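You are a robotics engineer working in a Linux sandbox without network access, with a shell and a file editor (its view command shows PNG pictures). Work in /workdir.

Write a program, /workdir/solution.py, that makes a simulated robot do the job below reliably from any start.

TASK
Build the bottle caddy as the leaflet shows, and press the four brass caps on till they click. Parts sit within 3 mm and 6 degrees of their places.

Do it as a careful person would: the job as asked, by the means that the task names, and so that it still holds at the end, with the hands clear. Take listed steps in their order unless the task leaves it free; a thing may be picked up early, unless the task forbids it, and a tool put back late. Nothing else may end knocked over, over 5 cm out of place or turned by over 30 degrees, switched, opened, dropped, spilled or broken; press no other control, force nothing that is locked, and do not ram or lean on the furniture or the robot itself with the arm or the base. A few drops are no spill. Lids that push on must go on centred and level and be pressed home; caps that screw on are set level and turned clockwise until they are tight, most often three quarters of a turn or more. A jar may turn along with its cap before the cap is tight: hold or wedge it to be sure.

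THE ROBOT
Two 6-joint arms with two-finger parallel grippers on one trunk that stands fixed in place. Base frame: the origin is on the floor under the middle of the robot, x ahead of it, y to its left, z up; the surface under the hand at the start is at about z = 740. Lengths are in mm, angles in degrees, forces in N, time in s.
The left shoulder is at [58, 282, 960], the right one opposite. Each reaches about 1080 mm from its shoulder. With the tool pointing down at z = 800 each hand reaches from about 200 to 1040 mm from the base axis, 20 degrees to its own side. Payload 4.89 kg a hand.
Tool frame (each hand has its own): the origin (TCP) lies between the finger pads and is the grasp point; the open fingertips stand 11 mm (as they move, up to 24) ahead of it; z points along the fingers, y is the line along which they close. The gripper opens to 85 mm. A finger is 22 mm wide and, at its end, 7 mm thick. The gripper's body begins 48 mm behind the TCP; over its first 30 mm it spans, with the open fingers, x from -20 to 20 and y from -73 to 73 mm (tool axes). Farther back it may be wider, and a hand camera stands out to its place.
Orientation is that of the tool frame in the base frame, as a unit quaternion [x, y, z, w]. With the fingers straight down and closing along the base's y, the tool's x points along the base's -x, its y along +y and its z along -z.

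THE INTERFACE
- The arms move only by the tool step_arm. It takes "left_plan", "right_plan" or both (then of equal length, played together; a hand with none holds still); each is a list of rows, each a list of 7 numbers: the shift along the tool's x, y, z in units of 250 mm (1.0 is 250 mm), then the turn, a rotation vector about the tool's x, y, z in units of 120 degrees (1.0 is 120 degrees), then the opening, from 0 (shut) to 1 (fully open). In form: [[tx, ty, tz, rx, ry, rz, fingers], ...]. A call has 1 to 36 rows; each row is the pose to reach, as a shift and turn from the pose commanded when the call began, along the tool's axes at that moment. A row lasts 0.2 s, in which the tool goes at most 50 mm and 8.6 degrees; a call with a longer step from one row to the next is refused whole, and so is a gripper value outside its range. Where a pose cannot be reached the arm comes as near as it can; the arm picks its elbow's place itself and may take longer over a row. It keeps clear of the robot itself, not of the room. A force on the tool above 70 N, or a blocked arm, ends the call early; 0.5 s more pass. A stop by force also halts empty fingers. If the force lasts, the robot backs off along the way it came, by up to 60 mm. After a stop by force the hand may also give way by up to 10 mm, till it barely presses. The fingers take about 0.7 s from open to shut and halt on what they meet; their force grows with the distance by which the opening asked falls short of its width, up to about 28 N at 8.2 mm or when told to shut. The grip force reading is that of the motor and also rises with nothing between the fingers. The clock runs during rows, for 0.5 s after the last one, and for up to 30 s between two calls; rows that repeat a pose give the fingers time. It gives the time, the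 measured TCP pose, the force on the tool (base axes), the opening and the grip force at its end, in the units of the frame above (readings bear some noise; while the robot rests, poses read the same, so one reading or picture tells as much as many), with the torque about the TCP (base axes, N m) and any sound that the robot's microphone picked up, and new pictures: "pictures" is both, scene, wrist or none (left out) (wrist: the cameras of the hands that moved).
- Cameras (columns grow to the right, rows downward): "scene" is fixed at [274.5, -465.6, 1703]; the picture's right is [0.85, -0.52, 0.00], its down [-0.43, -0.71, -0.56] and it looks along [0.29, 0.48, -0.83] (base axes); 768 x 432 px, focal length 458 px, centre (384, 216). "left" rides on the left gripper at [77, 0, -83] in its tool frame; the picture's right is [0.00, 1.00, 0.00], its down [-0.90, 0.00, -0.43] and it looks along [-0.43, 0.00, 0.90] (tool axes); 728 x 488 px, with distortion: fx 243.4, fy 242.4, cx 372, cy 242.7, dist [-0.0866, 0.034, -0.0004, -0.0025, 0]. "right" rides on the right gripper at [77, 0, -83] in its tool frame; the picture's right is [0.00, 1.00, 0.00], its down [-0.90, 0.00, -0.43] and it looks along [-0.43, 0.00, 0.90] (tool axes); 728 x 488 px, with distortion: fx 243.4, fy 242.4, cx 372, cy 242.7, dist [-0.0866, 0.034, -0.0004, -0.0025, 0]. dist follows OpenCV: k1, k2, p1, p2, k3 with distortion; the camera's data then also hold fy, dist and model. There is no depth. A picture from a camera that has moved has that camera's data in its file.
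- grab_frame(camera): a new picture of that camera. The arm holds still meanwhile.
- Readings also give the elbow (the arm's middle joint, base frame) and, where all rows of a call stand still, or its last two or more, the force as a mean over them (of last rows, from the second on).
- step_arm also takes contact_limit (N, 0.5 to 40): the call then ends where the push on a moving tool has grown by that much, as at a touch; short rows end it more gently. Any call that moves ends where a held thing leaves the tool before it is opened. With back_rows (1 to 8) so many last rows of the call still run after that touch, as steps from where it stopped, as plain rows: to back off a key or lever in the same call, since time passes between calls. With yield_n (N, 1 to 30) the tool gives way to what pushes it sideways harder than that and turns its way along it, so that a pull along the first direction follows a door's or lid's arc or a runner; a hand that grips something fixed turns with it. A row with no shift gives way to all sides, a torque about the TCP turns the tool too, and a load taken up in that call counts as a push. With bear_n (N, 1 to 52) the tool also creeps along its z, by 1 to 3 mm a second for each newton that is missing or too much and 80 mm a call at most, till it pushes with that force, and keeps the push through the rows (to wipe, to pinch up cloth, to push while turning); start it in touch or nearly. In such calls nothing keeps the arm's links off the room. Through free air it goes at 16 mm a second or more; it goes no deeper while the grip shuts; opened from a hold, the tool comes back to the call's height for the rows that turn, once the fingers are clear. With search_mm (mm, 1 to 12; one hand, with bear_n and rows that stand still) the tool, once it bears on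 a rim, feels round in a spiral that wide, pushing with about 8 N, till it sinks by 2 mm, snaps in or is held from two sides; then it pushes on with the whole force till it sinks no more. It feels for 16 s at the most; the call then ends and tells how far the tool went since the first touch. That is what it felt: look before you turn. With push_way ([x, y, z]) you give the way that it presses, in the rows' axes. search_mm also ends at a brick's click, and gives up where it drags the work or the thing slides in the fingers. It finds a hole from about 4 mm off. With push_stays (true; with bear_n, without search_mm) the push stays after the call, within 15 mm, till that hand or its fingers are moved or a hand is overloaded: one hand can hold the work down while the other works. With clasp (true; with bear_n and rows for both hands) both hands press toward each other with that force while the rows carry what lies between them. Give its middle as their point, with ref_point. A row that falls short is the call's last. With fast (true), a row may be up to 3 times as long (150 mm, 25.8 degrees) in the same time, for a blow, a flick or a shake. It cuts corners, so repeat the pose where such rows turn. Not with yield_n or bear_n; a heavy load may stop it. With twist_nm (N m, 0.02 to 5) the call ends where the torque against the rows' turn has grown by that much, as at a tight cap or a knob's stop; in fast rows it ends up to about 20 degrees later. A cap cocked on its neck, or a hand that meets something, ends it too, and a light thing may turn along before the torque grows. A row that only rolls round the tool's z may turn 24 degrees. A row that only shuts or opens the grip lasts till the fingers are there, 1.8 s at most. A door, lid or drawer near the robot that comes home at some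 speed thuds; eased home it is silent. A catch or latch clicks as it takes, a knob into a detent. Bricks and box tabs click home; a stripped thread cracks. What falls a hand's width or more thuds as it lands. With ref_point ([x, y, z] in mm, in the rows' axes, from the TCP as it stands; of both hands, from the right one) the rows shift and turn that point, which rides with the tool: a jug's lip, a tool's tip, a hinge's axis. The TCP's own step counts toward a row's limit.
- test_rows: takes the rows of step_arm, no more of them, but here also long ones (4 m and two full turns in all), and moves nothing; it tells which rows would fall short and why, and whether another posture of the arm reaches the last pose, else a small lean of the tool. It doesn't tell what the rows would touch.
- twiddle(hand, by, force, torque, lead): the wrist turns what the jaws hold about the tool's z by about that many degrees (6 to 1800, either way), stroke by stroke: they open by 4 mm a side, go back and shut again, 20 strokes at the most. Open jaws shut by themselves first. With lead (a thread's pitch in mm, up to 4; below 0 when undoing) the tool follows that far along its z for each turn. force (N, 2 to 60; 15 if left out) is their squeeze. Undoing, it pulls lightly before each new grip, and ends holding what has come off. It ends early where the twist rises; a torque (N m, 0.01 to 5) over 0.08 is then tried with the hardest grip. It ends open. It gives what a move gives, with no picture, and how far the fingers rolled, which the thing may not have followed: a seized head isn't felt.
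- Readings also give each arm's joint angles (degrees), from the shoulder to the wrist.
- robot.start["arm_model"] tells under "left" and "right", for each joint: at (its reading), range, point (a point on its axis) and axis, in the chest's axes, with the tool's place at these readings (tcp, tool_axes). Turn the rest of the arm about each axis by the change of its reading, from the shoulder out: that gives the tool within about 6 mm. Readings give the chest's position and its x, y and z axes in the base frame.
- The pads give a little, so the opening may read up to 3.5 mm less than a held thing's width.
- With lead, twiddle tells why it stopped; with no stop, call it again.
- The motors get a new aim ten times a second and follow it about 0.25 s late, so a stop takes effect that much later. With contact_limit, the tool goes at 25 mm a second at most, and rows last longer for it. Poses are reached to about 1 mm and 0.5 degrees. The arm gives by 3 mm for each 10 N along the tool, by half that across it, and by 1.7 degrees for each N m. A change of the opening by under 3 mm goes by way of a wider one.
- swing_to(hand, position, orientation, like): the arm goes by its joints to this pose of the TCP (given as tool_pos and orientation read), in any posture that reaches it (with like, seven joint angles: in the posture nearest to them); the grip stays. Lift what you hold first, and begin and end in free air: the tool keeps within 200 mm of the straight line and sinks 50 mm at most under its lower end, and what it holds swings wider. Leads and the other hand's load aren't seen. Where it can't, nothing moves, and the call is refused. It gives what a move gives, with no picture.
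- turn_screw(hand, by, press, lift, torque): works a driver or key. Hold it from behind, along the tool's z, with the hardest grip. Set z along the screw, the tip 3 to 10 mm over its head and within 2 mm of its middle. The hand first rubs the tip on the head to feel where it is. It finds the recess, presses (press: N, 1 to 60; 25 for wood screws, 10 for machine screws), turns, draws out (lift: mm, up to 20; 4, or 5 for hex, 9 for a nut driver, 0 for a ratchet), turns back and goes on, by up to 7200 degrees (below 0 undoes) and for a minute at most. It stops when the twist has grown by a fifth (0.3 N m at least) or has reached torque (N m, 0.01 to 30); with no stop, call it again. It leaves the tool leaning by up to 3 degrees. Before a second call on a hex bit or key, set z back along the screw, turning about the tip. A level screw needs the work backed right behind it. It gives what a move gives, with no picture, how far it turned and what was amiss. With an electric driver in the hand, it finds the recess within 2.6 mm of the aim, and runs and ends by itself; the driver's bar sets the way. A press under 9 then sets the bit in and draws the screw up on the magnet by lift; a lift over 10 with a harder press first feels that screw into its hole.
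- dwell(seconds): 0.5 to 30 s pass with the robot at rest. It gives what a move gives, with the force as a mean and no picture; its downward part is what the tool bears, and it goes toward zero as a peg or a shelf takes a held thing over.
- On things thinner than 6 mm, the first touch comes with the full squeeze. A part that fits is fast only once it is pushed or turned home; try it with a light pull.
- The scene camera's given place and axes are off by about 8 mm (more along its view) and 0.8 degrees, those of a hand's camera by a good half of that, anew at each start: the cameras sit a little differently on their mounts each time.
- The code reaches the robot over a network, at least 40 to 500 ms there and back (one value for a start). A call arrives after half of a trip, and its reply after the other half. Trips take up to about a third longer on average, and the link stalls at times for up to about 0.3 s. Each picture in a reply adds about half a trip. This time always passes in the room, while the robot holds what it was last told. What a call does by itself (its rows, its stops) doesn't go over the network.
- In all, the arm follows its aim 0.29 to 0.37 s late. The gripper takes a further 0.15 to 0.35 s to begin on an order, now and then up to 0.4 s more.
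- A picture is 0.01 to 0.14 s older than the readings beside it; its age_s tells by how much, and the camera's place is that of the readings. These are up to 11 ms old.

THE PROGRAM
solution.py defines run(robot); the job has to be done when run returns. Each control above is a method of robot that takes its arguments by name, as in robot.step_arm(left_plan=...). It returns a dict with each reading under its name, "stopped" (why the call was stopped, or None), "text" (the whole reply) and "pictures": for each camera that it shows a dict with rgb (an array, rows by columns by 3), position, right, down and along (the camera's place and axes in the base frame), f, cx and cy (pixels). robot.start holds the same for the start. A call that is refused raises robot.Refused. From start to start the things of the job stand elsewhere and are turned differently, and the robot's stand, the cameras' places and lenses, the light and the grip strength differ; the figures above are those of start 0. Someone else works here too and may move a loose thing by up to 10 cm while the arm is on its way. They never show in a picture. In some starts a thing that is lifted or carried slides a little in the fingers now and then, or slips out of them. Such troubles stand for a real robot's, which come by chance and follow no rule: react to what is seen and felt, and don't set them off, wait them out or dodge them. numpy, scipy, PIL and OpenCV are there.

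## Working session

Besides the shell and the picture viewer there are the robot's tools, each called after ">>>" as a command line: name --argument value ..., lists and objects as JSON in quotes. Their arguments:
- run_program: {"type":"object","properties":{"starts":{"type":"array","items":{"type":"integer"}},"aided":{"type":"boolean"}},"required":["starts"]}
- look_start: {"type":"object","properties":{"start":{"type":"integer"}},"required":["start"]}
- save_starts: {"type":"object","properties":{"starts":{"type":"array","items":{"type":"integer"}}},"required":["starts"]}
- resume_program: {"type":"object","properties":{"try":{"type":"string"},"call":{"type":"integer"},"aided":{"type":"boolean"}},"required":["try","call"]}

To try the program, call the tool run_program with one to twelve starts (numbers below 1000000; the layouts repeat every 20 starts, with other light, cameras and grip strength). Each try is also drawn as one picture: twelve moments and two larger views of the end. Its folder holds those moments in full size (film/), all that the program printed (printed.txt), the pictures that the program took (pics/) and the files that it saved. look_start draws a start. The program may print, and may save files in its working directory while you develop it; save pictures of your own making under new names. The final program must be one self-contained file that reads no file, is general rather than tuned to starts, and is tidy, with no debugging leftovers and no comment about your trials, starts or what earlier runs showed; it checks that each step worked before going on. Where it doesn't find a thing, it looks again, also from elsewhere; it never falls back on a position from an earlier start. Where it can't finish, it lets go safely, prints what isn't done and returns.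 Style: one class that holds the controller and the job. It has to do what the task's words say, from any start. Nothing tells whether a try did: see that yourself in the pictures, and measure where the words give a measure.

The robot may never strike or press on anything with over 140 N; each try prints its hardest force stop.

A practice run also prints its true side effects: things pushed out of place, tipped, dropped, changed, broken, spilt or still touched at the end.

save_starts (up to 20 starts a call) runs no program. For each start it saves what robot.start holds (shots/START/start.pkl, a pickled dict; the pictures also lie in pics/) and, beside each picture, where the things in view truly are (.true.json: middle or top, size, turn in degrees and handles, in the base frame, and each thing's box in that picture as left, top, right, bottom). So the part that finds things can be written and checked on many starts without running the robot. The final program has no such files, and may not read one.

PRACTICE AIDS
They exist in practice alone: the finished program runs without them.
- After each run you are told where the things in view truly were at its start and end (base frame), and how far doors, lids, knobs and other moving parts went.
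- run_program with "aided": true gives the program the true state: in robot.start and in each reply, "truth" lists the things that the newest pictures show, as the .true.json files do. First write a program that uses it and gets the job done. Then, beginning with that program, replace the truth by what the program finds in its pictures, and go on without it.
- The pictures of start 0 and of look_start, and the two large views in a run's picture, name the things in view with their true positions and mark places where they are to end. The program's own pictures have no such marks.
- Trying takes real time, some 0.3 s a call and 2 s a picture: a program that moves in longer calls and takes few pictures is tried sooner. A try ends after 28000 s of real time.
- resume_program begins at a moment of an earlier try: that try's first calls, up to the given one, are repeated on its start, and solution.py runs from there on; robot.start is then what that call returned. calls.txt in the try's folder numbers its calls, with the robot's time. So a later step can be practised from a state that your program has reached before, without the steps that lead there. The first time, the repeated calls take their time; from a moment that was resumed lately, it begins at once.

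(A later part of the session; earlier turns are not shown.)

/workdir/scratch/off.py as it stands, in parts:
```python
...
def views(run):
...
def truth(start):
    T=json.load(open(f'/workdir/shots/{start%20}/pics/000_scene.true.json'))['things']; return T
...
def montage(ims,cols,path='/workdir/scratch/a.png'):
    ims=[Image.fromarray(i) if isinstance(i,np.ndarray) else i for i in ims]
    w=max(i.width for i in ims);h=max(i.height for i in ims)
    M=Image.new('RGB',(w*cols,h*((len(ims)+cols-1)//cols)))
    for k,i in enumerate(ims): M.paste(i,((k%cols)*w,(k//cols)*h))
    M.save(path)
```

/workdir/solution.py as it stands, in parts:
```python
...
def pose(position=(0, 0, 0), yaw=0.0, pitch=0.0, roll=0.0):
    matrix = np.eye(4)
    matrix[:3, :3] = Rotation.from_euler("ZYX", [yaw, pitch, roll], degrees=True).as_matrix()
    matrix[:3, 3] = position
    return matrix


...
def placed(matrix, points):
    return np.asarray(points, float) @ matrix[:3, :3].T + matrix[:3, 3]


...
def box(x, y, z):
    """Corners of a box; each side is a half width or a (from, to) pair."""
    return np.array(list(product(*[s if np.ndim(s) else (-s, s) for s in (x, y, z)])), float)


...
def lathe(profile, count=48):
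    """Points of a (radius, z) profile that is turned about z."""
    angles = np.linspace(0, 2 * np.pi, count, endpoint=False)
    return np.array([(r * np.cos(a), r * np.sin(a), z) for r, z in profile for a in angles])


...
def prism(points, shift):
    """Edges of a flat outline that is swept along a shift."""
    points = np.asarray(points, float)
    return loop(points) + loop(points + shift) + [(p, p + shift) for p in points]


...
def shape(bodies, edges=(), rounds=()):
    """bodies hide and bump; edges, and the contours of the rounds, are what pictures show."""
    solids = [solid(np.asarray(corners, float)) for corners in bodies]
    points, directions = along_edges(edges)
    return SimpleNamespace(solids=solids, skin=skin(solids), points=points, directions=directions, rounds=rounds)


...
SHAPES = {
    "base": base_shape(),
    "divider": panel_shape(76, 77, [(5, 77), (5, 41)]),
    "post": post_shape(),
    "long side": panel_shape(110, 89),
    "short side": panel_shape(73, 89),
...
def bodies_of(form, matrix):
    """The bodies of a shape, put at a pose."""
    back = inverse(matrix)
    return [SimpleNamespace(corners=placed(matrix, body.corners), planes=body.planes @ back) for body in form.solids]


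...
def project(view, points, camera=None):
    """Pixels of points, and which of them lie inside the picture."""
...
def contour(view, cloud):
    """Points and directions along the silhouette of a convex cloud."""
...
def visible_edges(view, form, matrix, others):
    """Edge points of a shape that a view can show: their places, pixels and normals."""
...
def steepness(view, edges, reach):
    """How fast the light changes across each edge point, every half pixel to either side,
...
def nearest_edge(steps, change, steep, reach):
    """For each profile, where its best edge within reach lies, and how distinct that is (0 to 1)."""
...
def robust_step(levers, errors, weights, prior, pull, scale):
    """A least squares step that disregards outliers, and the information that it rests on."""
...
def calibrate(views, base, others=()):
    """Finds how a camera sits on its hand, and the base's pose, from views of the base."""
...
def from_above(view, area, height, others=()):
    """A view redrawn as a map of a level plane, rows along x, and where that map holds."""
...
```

View /workdir/start0/pics/000_scene.png

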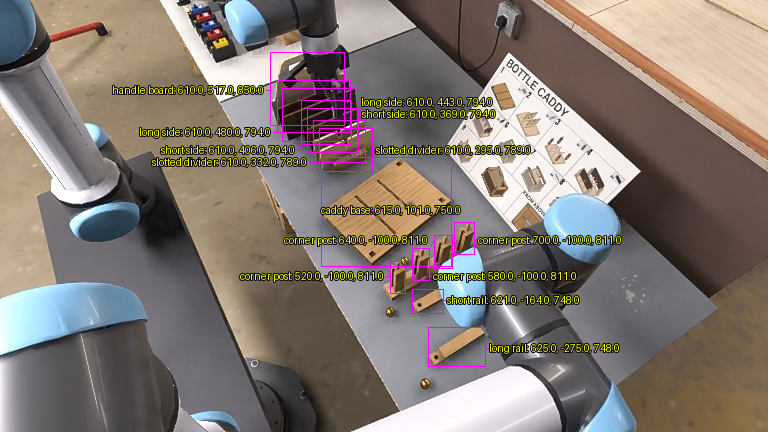

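```bash
cd /workdir/scratch && cat > t3.py <<'EOF'
from off import *
V=views('005_start4')
print([(v.index,v.hand,v.tag) for v in V])
montage([v.rgb for v in V if v.tag in('survey','start')][:6],2)
for s in range(20):
    T=truth(s)
    print(s,' | '.join('%s %d,%d,%d'%(''.join(w[0] for w in t['name'].split()),t['centre'][0],t['centre'][1],t['yaw']) for t in T if t['name'] in('caddy base','long rail','short rail','handle board')))
EOF
python3 t3.py; cd ..; cat src/a_geometry.py src/b_vision.py src/c_motion.py > solution.py; cd scratch; python3 t1.py
```

```text
[(0, 'left', 'start'), (1, 'right', 'start'), (2, 'left', 'cal'), (3, 'left', 'cal'), (4, 'left', 'cal'), (5, 'left', 'cal'), (6, 'left', 'cal'), (7, 'left', 'cal'), (8, 'left', 'cal'), (9, 'left', 'survey'), (10, 'left', 'survey'), (11, 'right', 'survey'), (12, 'right', 'survey'), (13, 'right', 'survey'), (14, 'right', 'survey'), (15, 'right', 'cal'), (16, 'right', 'cal'), (17, 'right', 'cal'), (18, 'right', 'cal'), (19, 'right', 'cal'), (20, 'right', 'cal')]
0 cb 615,101,11 | hb 610,517,0 | lr 625,-275,0 | sr 621,-164,-1 | lr 651,-383,-151 | sr 719,-229,-3
1 cb 644,-30,-4 | hb 610,417,0 | lr 578,-386,2 | sr 612,-257,-1 | lr 710,-457,-1 | sr 646,-321,-170
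2 cb 516,94,84 | hb 560,517,0 | lr 555,-288,1 | sr 492,-160,1 | lr 691,-345,179 | sr 602,-222,-7
3 cb 608,12,-136 | hb 560,417,0 | lr 583,-387,2 | sr 619,-257,-180 | lr 583,-474,-167 | sr 633,-317,-9
4 cb 520,139,-161 | hb 460,517,0 | lr 400,-280,3 | sr 453,-176,2 | lr 443,-442,177 | sr 451,-226,3
5 cb 602,48,-74 | hb 510,467,0 | lr 596,-317,-179 | sr 448,-474,27 | lr 534,-381,0 | sr 431,-235,-7
6 cb 486,-22,25 | hb 510,417,0 | lr 500,-335,-1 | sr 536,-506,-6 | lr 578,-403,-2 | sr 683,-213,-93
7 cb 604,6,-79 | hb 610,417,0 | lr 619,-402,2 | sr 630,-256,1 | lr 573,-479,9 | sr 719,-317,174
8 cb 626,104,-12 | hb 660,467,0 | lr 703,-220,-179 | sr 848,-42,76 | lr 644,-377,0 | sr 752,-287,11
9 cb 601,-6,-90 | hb 560,417,0 | lr 740,-204,92 | sr 600,-247,1 | lr 720,-456,167 | sr 615,-309,2
10 cb 653,89,86 | hb 560,517,0 | lr 607,-278,-3 | sr 645,-160,11 | lr 625,-401,-179 | sr 418,-76,91
11 cb 643,41,7 | hb 610,417,0 | lr 634,-382,-2 | sr 606,-277,17 | lr 740,-496,11 | sr 783,-192,88
12 cb 560,208,-4 | hb 610,567,0 | lr 606,-219,0 | sr 752,12,82 | lr 602,-278,-3 | sr 672,-396,161
13 cb 662,155,-88 | hb 660,567,0 | lr 772,-198,-178 | sr 811,-19,78 | lr 665,-264,-5 | sr 577,-400,18
14 cb 560,53,176 | hb 560,417,0 | lr 588,-381,-1 | sr 405,-399,82 | lr 713,-468,-14 | sr 601,-317,-14
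15 cb 492,61,47 | hb 510,467,0 | lr 538,-317,-3 | sr 521,-216,-1 | lr 685,-432,-161 | sr 525,-270,0
16 cb 537,5,-89 | hb 610,417,0 | lr 613,-380,-4 | sr 599,-252,4 | lr 607,-445,-8 | sr 581,-316,-10
17 cb 618,58,8 | hb 560,467,0 | lr 581,-477,-152 | sr 762,-267,-151 | lr 622,-370,-1 | sr 505,-257,2
18 cb 571,39,18 | hb 510,467,0 | lr 509,-314,-2 | sr 325,-178,-81 | lr 614,-380,5 | sr 544,-267,0
19 cb 645,26,-6 | hb 610,417,0 | lr 648,-364,-4 | sr 671,-510,15 | lr 625,-430,0 | sr 451,-397,87
0 left 6 [615.02 101.06 759.3 ] 10.84 [ 0.3   2.53 -8.06  0.05  0.43  0.42] 0.99 0.4
      divider [ 0.16 -0.24 -0.68 -0.6  -0.2   0.22] 437 0.87 0.2
      short side [-0.43  0.38  0.26 -0.1  -0.13  0.22] 492 0.76 0.1
      long side [-0.82  0.54 -0.44 -0.01 -0.19  0.12] 457 0.94 0.1
      divider [ 0.01  0.66 -0.37  0.03 -0.2   0.26] 482 0.82 0.1
      short side [-0.82  0.08 -0.   -0.22 -0.05  0.23] 411 0.88 0.1
      long side [-0.9   0.7  -0.78 -0.02 -0.02  0.24] 609 0.94 0.1
      handle [-0.93  0.73 -1.01 -0.11  0.11  0.32] 948 0.76 0.2
0 right 5 [614.91 100.97 759.03] 10.46 [ 1.53  1.83 -1.13 -0.53 -0.4   0.33] 1.0 0.4
      post [ 0.25 -0.97 -0.22 -0.24 -0.14  0.43] 463 0.81 0.3
      post [ 0.01 -0.49 -0.17 -0.01 -0.14  0.12] 446 0.8 0.2
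      post [-0.06 -0.82 -0.31 -0.25 -0.14  0.97] 590 0.76 0.2
      post [-0.35 -0.81 -0.29 -0.15 -0.12 -0.01] 620 0.82 0.4
      long rail [-0.2   0.19 -0.59 -0.21  0.07 -0.07] 940 0.85 0.2
      short rail [-0.34 -0.09 -0.36 -0.17  0.07 -0.22] 982 0.94 0.2
      long rail [ 1.29  0.07 -0.75 -0.01  0.    0.16] 1075 0.9 0.2
      short rail [-0.19 -0.26 -0.5  -0.29  0.19 -0.36] 688 0.91 0.2
4 left 7 [519.43 139.   759.43] -160.88 [-1.3  -1.08 -1.98 -0.37  0.4   0.16] 0.98 0.5
      divider [ 0.06 -0.11 -0.79 -0.37 -0.33  0.04] 347 0.91 0.3
      short side [ 0.17  0.86  0.32  0.24 -0.13 -0.17] 401 0.87 0.2
      long side [ 0.71  0.3   0.36  0.09 -0.3  -0.26] 522 0.94 0.3
      divider [ 0.29 -0.11 -0.57 -0.37 -0.37 -0.05] 361 0.93 0.3
      short side [ 0.49  0.35  0.36 -0.   -0.13 -0.18] 390 0.77 0.2
      long side [ 0.74  0.24 -0.24 -0.1  -0.33 -0.28] 305 0.98 0.2
      handle [ 0.81  0.9  -0.42  0.13 -0.14 -0.2 ] 606 0.75 0.4
4 right 6 [519.47 138.91 759.69] -160.25 [ 0.86  2.38  0.15 -0.06  0.36 -0.21] 0.98 0.5
      post [-0.36  1.93 -0.67  0.32 -0.07 -0.25] 246 0.77 0.3
      post [ 0.06  2.71 -0.77  0.19 -0.02  0.47] 332 0.78 0.2
      post [-0.15  2.68 -0.43  0.26  0.03  0.64] 395 0.76 0.3
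      post [ 0.    2.44 -0.48  0.33  0.2   0.14] 489 0.72 0.4
      long rail [-0.22 -0.75 -0.66 -0.36  0.03  0.54] 962 0.82 0.3
      short rail [-1.1  -0.07 -0.57 -0.33 -0.01 -0.14] 750 0.83 0.2
      long rail [-0.86  0.17 -0.06 -0.23 -0.05  0.23] 1189 0.8 0.2
      short rail [-0.41 -0.82 -0.81 -0.1   0.15 -0.23] 798 0.89 0.2
13 left 6 [662.01 155.56 759.47] -87.62 [ 3.7   0.59 -1.55  0.12  0.01  0.06] 0.99 0.5
13 right 4 [661.49 155.52 759.34] -87.82 [ 1.76  2.9   0.94 -0.15  0.16  0.46] 1.0 0.3
```

View /workdir/scratch/a.png

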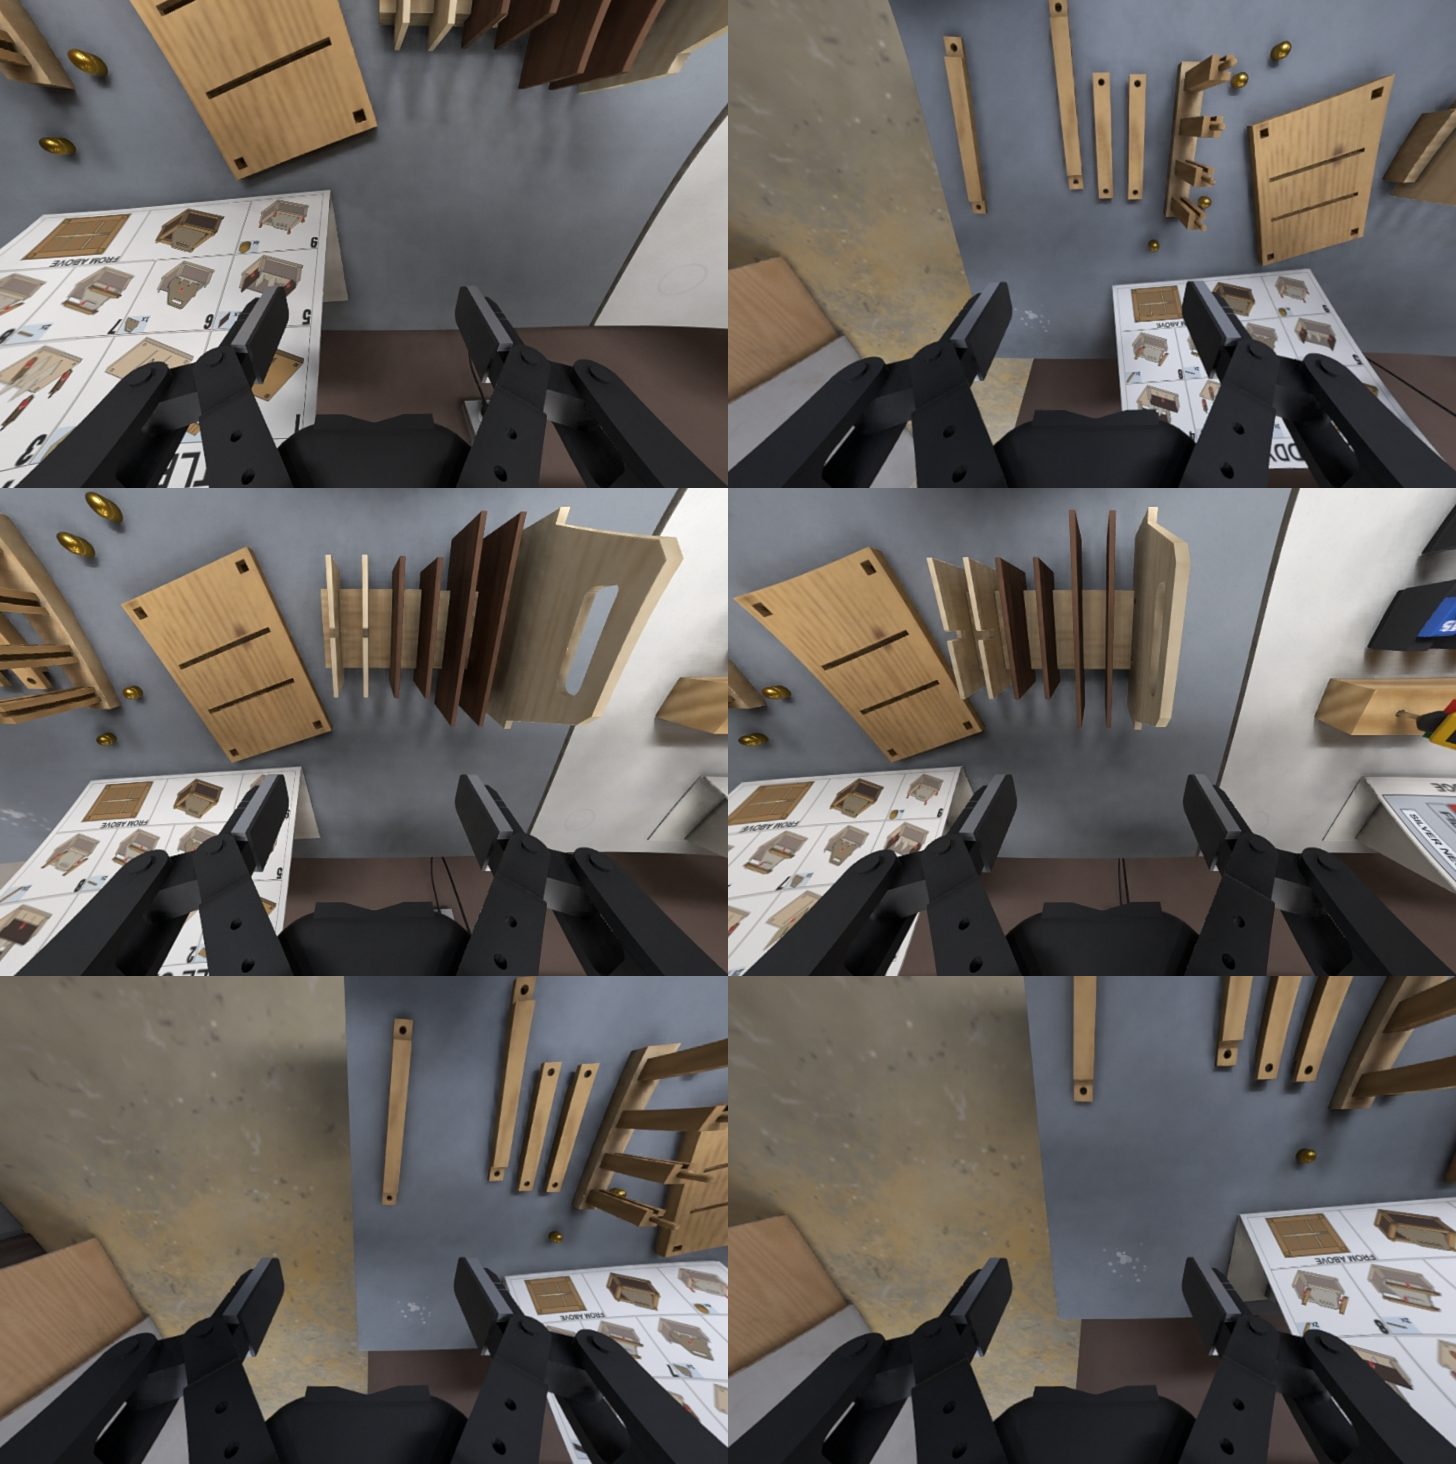

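```bash
cd /workdir && grep -A200 'size 0.1' runs/005_start0/printed.txt | cut -c1-110 | head -52; tail -3 runs/005_start0/calls.txt | cut -c1-400; ls runs/005_start0
```

```text
size 0.1
    r 54.7 1 [ 501.3 -299.6 1001. ] yaw 0.1 d [1.2 0.4 1. ] F [-1.   0.   0.2] T [ 0.02 -0.01 -0.02] w 85.4   
    r 55.8 1 [ 501.3 -299.6 1001.1] yaw 0.1 d [1.1 0.4 1.1] F [-0.1  0.7  0.4] T [0.01 0.03 0.01] w 85.4   
    r 56.9 1 [ 501.3 -299.6 1001. ] yaw 0.1 d [1.  0.4 1. ] F [ 0.5 -0.1  0.4] T [-0.04  0.01 -0.03] w 85.4   
    r 58.2 2 [ 501.8 -299.  1002.1] yaw 0.1 d [1.4 1.  2.1] F [ 0.2 -0.6  0.1] T [-0.02  0.01  0.04] w 85.4   
    r 59.5 2 [ 501.8 -299.  1002.1] yaw 0.1 d [1.3 1.  2.1] F [ 0.2 -0.1 -0.7] T [-0.05  0.02 -0.01] w 85.4   
    r 60.9 2 [ 501.4 -299.8 1002. ] yaw 0.1 d [0.8 0.2 2. ] F [-0.7 -0.3 -0.1] T [0.05 0.   0.04] w 85.4   
size 0.2
    r 62.0 1 [ 501.4 -299.8 1002. ] yaw 0.1 d [0.6 0.2 2. ] F [ 0.1 -0.3  0.1] T [-0.04  0.02 -0.01] w 85.4   
    r 63.1 1 [ 501.4 -299.8 1002. ] yaw 0.1 d [0.4 0.2 2. ] F [ 0.5  0.  -0.4] T [ 0.02 -0.01 -0.01] w 85.4   
    r 64.2 1 [ 501.7 -298.9 1002. ] yaw 0.1 d [0.5 1.1 2. ] F [-0.5  0.5  0.2] T [-0.02  0.01 -0.05] w 85.4   
    r 65.5 2 [ 501.7 -298.9 1002. ] yaw 0.1 d [0.3 1.1 2. ] F [ 0.   1.1 -0.3] T [0.01 0.01 0.  ] w 85.4   
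    r 66.8 2 [ 501.7 -298.9 1002. ] yaw 0.1 d [0.1 1.1 2. ] F [-0.6 -0.2 -0.3] T [ 0.02 -0.03 -0.02] w 85.4   
    r 68.2 2 [ 501.7 -298.9 1002. ] yaw 0.1 d [-0.1  1.1  2. ] F [ 0.   0.7 -1. ] T [0.   0.04 0.03] w 85.4   
size 0.4
    r 69.3 1 [ 502.7 -299.4 1002.2] yaw 0.1 d [0.5 0.6 2.2] F [0.5 0.2 0.5] T [ 0.05 -0.02 -0.01] w 85.4   
    r 70.4 1 [ 502.7 -299.4 1002.2] yaw 0.1 d [0.1 0.6 2.2] F [0.8 0.3 0.2] T [ 0.03  0.01 -0.02] w 85.4   
    r 71.5 1 [ 503.1 -298.5 1001. ] yaw 0.1 d [0.1 1.5 1. ] F [ 0.2 -1.1 -0.6] T [ 0.    0.   -0.01] w 85.4   
    r 72.8 2 [ 503.1 -298.5 1001. ] yaw 0.1 d [-0.3  1.5  1. ] F [-1.1 -0.1 -0.5] T [0.03 0.   0.03] w 85.4   
    r 74.2 2 [ 504.1 -299.1 1001. ] yaw 0.1 d [0.3 0.9 1. ] F [ 0.4  0.6 -0.5] T [ 0.   -0.03  0.  ] w 85.4   
    r 75.5 2 [ 504.  -299.1 1001. ] yaw 0.1 d [-0.2  0.9  1. ] F [-0.5  0.5  0. ] T [-0.06  0.03 -0.04] w 85.4
size 0.7
    r 76.7 1 [ 505.1 -299.8 1001.3] yaw 0.1 d [0.2 0.2 1.3] F [-0.5 -0.1  0.1] T [-0.02 -0.05 -0.01] w 85.4   
    r 77.8 1 [ 506.3 -299.2 1002.3] yaw 0.1 d [0.7 0.8 2.3] F [-0.5  0.1 -1.3] T [-0.03 -0.01  0.01] w 85.4   
    r 78.9 1 [ 506.3 -299.2 1002.2] yaw 0.1 d [0.  0.8 2.2] F [-0.2  0.1 -0.5] T [0.03 0.01 0.01] w 85.4   
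    r 80.2 2 [ 507.9 -299.1 1002.1] yaw 0.1 d [0.9 0.9 2.1] F [-0.6  0.4  0.6] T [-0.02  0.    0.  ] w 85.4   
    r 81.5 2 [ 507.5 -298.8 1001. ] yaw 0.1 d [-0.2  1.2  1. ] F [-0.3  0.1 -0.2] T [ 0.01  0.02 -0.01] w 85.4
    r 82.8 2 [ 509.  -298.7 1001.3] yaw 0.1 d [0.6 1.3 1.3] F [ 0.  -0.4  0.4] T [-0.01 -0.01 -0.03] w 85.4   
size 1.0
    r 83.9 1 [ 510.1 -299.  1001.3] yaw 0.1 d [0.7 1.  1.3] F [0.8 0.6 0.1] T [-0.03  0.01 -0.04] w 85.4   
    r 85.0 1 [ 510.9 -299.7 1001.3] yaw 0.1 d [0.5 0.3 1.3] F [-1.   0.1  0.1] T [-0.01  0.02 -0.01] w 85.4   
    r 86.2 1 [ 512.3 -299.5 1001.3] yaw 0.1 d [0.9 0.5 1.3] F [ 0.2 -0.8 -0.5] T [-0.01  0.04  0.01] w 85.4   
    r 87.5 2 [ 512.2 -299.3 1002.1] yaw 0.1 d [-0.2  0.7  2.1] F [0.4 1.1 0.5] T [-0.02 -0.01 -0.02] w 85.4   
    r 88.8 2 [ 513.5 -299.2 1002.3] yaw 0.1 d [0.1 0.8 2.3] F [ 0.4  0.1 -0.8] T [-0.01  0.03 -0.01] w 85.4   
    r 90.1 2 [ 514.4 -299.5 1001.1] yaw 0.1 d [0.  0.5 1.1] F [-0.4 -0.6 -0.9] T [ 0.03 -0.03  0.  ] w 85.4   
slow 0.1
    r 92.6 8 [ 514.8 -298.8 1000.1] yaw 0.1 d [0.4  1.2  0.89] F [ 1.3 -0.2  0.7] T [-0.02  0.    0.02] w 85.4
    r 95.2 8 [ 514.9 -298.9 1000. ] yaw 0.1 d [0.5  1.1  1.58] F [-0.2  0.   0.2] T [ 0.   -0.02 -0.01] w 85.4
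    r 97.7 8 [ 514.2 -298.3  998.9] yaw 0.1 d [-0.2   1.7   1.27] F [-0.4 -0.3  0. ] T [0. 0. 0.] w 85.4   
    r 100.3 8 [ 515.1 -299.1  998.9] yaw 0.1 d [0.7  0.9  2.06] F [0.5 0.5 0.4] T [ 0.01 -0.01  0.03] w 85.4  
slow 0.3
    r 102.8 8 [ 514.6 -300.1  995.7] yaw 0.1 d [ 0.2  -0.1   1.23] F [ 0.  -0.3  0.5] T [-0.01  0.    0.  ] w 
    r 105.3 8 [ 514.8 -298.8  994.9] yaw 0.1 d [0.4 1.2 2.8] F [0.8 0.8 1.3] T [0. 0. 0.] w 85.4   
    r 107.8 8 [ 515.  -299.1  991.9] yaw 0.1 d [0.6  0.9  2.17] F [-0.3 -0.7  0.4] T [ 0.01 -0.02  0.02] w 85.
    r 110.3 8 [ 514.9 -299.   989. ] yaw 0.1 d [0.5  1.   1.64] F [-0.4 -0.8  0. ] T [ 0.01 -0.01  0.  ] w 85.
slow 0.6
    r 112.8 8 [ 514.6 -299.7  984.5] yaw 0.1 d [0.2  0.3  1.88] F [-0.3  0.9 -0.1] T [ 0.01  0.01 -0.04] w 85.
    r 115.3 8 [ 514.1 -299.8  979.3] yaw 0.1 d [-0.3   0.2   1.42] F [ 0.  -0.2 -0.4] T [ 0.02 -0.02 -0.02] w 
    r 117.9 8 [ 514.5 -298.8  974.6] yaw 0.1 d [0.1  1.2  1.46] F [-0.4 -0.7 -0.3] T [0.01 0.   0.01] w 85.4  
    r 120.4 8 [ 515. -300.  971.] yaw 0.1 d [0.6 0.  2.6] F [0.4 0.2 0.4] T [-0.04  0.01  0.  ] w 85.4   
                                                                                                              
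77 115.3 s step_arm
78 117.9 s step_arm
79 120.4 s step_arm
calls.txt
film
film.png
metas.pkl
pics
printed.txt
solution.py
```

```bash
cd /workdir/scratch && cat > t4.py <<'EOF'
from off import *
import solution as S
ims=[]
for st in (0,4,13):
    V=views(f'005_start{st}')
    for v in V:
        a=v.rgb.astype(float); w=(a[...,0]-a[...,2])/(a.sum(2)+30); g=(a[...,1]-a[...,2])/(a.sum(2)+30)
        m=((g>0.22)&(w>0.33)).astype(np.uint8)
        n,l,stt,c=cv2.connectedComponentsWithStats(m)
        for i in range(1,n):
            if stt[i,4]>350 and stt[i,4]<5000 and 40<c[i,0]<688 and 40<c[i,1]<448:
                x,y=c[i].astype(int); ims.append((stt[i,4],Image.fromarray(v.rgb[y-40:y+40,x-40:x+40]).resize((240,240),Image.BICUBIC)))
print(len(ims))
ims.sort(key=lambda t:-t[0])
montage([i for _,i in ims[:18]],6)
EOF
python3 t4.py
```

```text
0Traceback (most recent call last):
  File "/workdir/scratch/t4.py", line 15, in <module>
    montage([i for _,i in ims[:18]],6)
    ~~~~~~~^^^^^^^^^^^^^^^^^^^^^^^^^^^
  File "/workdir/scratch/off.py", line 34, in montage
    w=max(i.width for i in ims);h=max(i.height for i in ims)
ValueError: max() iterable argument is empty
```

View /workdir/scratch/a.png

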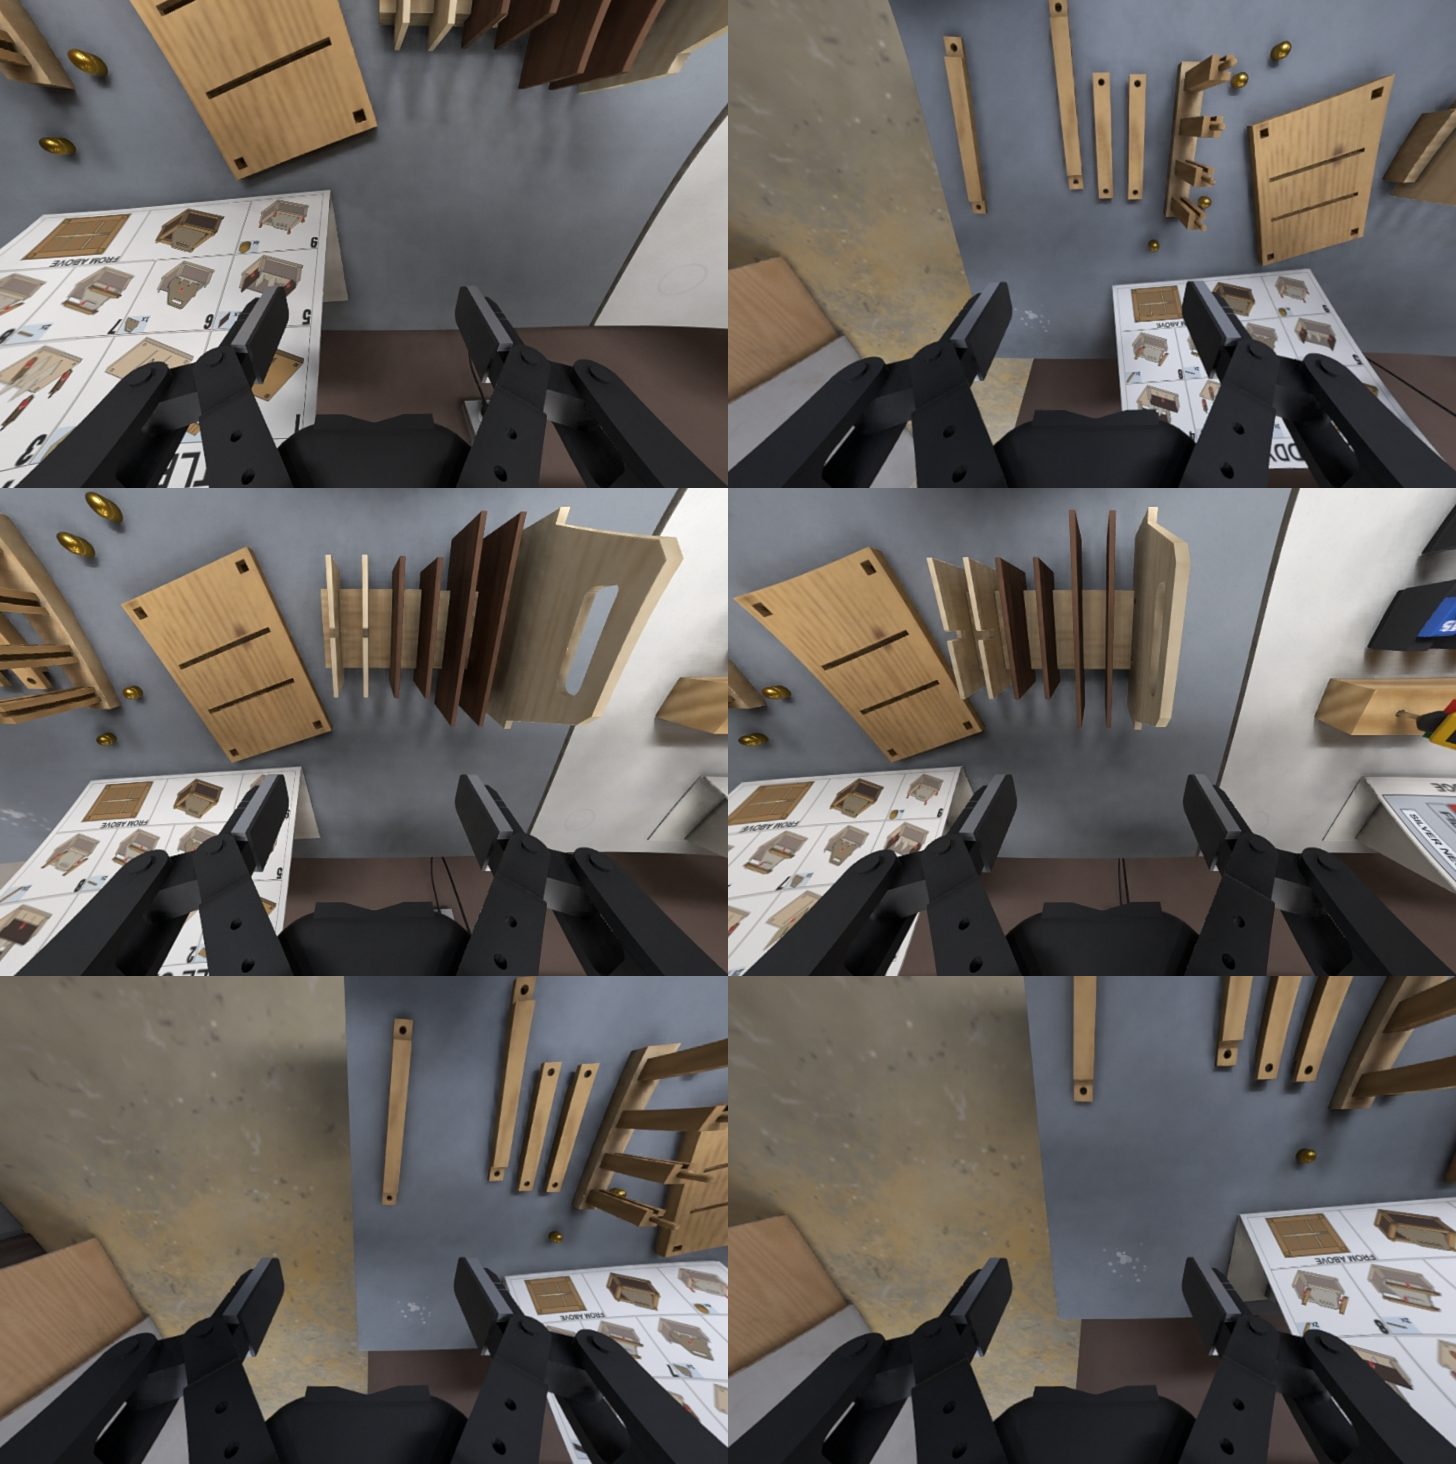

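```bash
cd /workdir/scratch && sed -i 's/(g>0.22)&(w>0.33)/(g>0.2)\&(w>0.3)/; s/stt\[i,4\]>350/stt[i,4]>150/' t4.py && python3 t4.py
```

```text
16
```

View /workdir/scratch/a.png

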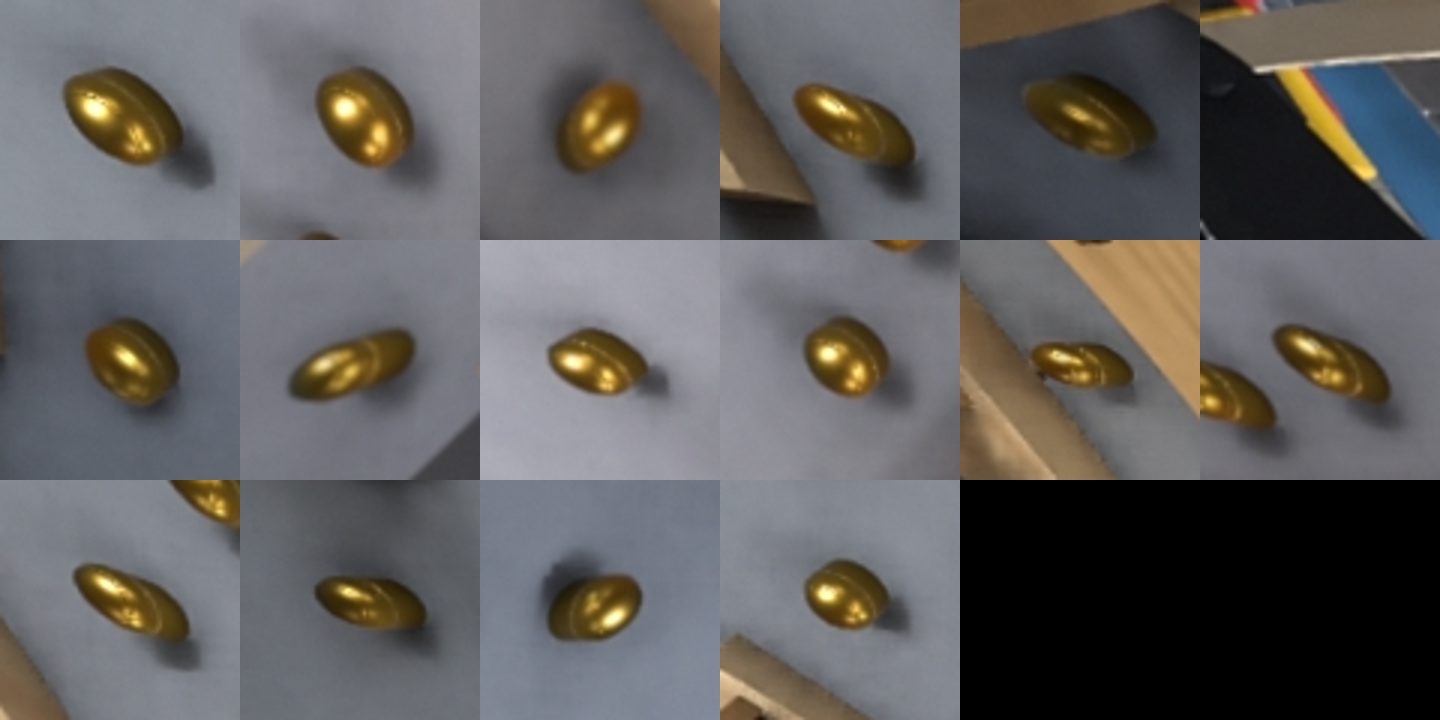

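```bash
cd /workdir/scratch && cat > t5.py <<'EOF'
from off import *
import solution as S,time
from scipy.optimize import least_squares
K=lambda t:{'corner post':'post','slotted divider':'divider','handle board':'handle','caddy base':'base'}.get(t['name'],t['name'])
P=lambda t:S.pose((*t['centre'][:2],t['foot_top_z'][0]+(13 if 'post' in t['name'] else 20 if 'base' in t['name'] else 0)),t['yaw'])
def pfit(vs,make,p,others,reaches=(8,6,4,3,2,2)):
    p=np.array(p,float)
    for reach in reaches:
        obs=[]
        for v in vs:
            form,T=make(p); e=S.visible_edges(v,form,T,others)
            if len(e.points)<3: continue
            err,cl=S.nearest_edge(*S.steepness(v,e,reach),reach)
            tgt=e.pixels+err[:,None]*e.normals
            J=[]
            for k in range(len(p)):
                q=p.copy();q[k]+=0.3
                f2,T2=make(q)
                pts=np.concatenate([S.placed(T2,f2.points)]+[S.contour(v,S.placed(T2,c))[0] for c in f2.rounds]); px=S.project(v,pts)[0]
                i=S.cKDTree(pts).query(e.points)[1]
                J.append(((px[i]-e.pixels)*e.normals).sum(1)/0.3)
            obs.append((np.array(J).T,err,cl*e.weights))
        J,err,w=(np.concatenate(c) for c in zip(*obs))
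        st,inf=S.robust_step(J,err,w,np.ones(len(p))*0.01,np.zeros(len(p)),max(0.5,reach/4)); p+=st
    return p,np.sqrt(np.diag(np.linalg.inv(inf))),(w*(abs(err)<0.9)).sum()/len(w),len(w)
def boxshape(hx,hy,h): return S.shape([S.box(hx,hy,(-h,0))],S.prism([(i*hx,j*hy,0) for i,j in S.SQUARE],(0,0,-h)))
def capshape(r,h,d):
    prof=[(r,0)]+[(r*np.cos(a),h+d*np.sin(a)) for a in np.linspace(0,1.5,10)]
    return S.shape([S.lathe(prof[:2]+prof[5::4],8)],rounds=[S.lathe(prof)])
if __name__=='__main__':
  for st in (0,4,13):
    V=views(f'005_start{st}');T=truth(st);b=T[0]
    for h in S.HANDS:
        r=S.calibrate([v for v in V if v.hand==h and v.tag=='cal'],P(b))
        for v in V:
            if v.hand==h: v.camera=v.tool@r.mount
    others=[b for u in T for b in S.bodies_of(S.SHAPES[K(u)],P(u))]
    hb=[t for t in T if K(t)=='handle'][0]['centre']
    print('rack',*pfit(V,lambda p:(boxshape(p[2],p[3],p[4]),S.pose((hb[0]+p[0],hb[1]-111+p[1],740+p[4]))),(0,0,45,130,28),others))
    print('stand',*pfit(V,lambda p:(boxshape(p[2],p[3],p[4]),S.pose((hb[0]+p[0],hb[1]-617+p[1],740+p[4]))),(0,0,120,15,20),others))
    pts=[]
    for v in V:
        m,kn=S.from_above(v,((300,900),(-520,200)),750,others)
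        w=(m[...,0]-m[...,2])/(m.sum(2)+30); g=(m[...,1]-m[...,2])/(m.sum(2)+30)
        pts.append(np.where(kn,g,np.nan))
    g=np.nan_to_num(np.nanmedian(pts,0)); n,l,stt,c=cv2.connectedComponentsWithStats((g>0.18).astype(np.uint8))
    for i in range(1,n):
        if 30<stt[i,4]<200:
            x,y=300+2*c[i,1],-520+2*c[i,0]
            print('  cap',*pfit(V,lambda p:(capshape(*p[2:]),S.pose((p[0],p[1],740))),(x,y,10,12,8),others,(4,3,2,2,2)))
EOF
python3 t5.py 2>&1 | grep -v Warn
```

```text
  g=np.nan_to_num(np.nanmedian(pts,0)); n,l,stt,c=cv2.connectedComponentsWithStats((g>0.18).astype(np.uint8))
rack [ -0.35  15.61  49.94 146.43  30.42] [0.09 7.02 0.09 7.03 0.13] 0.8602375201500386 1120
stand [  0.67   0.1  114.74  18.23  19.39] [0.08 0.04 0.09 0.04 0.06] 0.7922474494266625 3025
  cap [ 457.46 -306.56    9.97   10.02   10.58] [0.13 0.14 0.12 0.81 0.95] 0.7163250789799346 479
  cap [ 479.05 -140.37    9.88   13.63    5.66] [0.1  0.14 0.09 0.86 1.84] 0.7024382882632904 464
  cap [ 498.62 -366.16    9.29    6.17   14.43] [0.16 0.21 0.16 1.28 1.48] 0.5455860976840181 330
  cap [573.14 -51.39  10.09   8.78  11.8 ] [0.08 0.1  0.08 0.63 0.85] 0.6733579260205487 933
rack [ -0.05  16.04  49.82 146.98  30.56] [0.08 7.02 0.08 7.03 0.12] 0.8423864413309393 1455
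stand [ -1.35  -0.14 114.74  18.18  19.17] [0.11 0.04 0.11 0.04 0.07] 0.774626960614355 2754
  cap [326.71  26.5   10.7    5.36  14.52] [0.11 0.1  0.1  0.8  1.06] 0.682270684226454 735
  cap [363.   -24.81  10.56   7.49  12.22] [0.1  0.1  0.09 0.67 0.93] 0.6725376087600576 799
  cap [550.1  -46.84   9.85  12.17   6.57] [0.08 0.1  0.08 0.48 0.84] 0.6408377742964827 1047
  cap [ 635.61 -130.62    9.9    12.45    6.74] [0.11 0.12 0.1  0.65 1.1 ] 0.6259326135307005 932
rack [  0.07   5.22  49.71 136.31  30.56] [0.08 7.01 0.08 7.02 0.12] 0.8278596604693031 1249
stand [ -0.47   0.11 114.79  18.19  19.7 ] [0.09 0.05 0.09 0.04 0.06] 0.8251391469927187 2750
  cap [474.95 -79.39   9.93  10.75   9.95] [0.1  0.11 0.09 0.77 1.12] 0.7783773496335684 517
  cap [502.08 118.95   9.96  12.06   7.4 ] [0.07 0.07 0.06 0.5  0.96] 0.8577646736863944 886
  cap [514.55  69.7    9.99  11.38   8.56] [0.08 0.08 0.07 0.55 0.9 ] 0.8323722018758984 818
  cap [ 751.62 -361.63    9.71    9.25   10.84] [0.17 0.21 0.16 1.15 1.68] 0.6699093365086074 311
```

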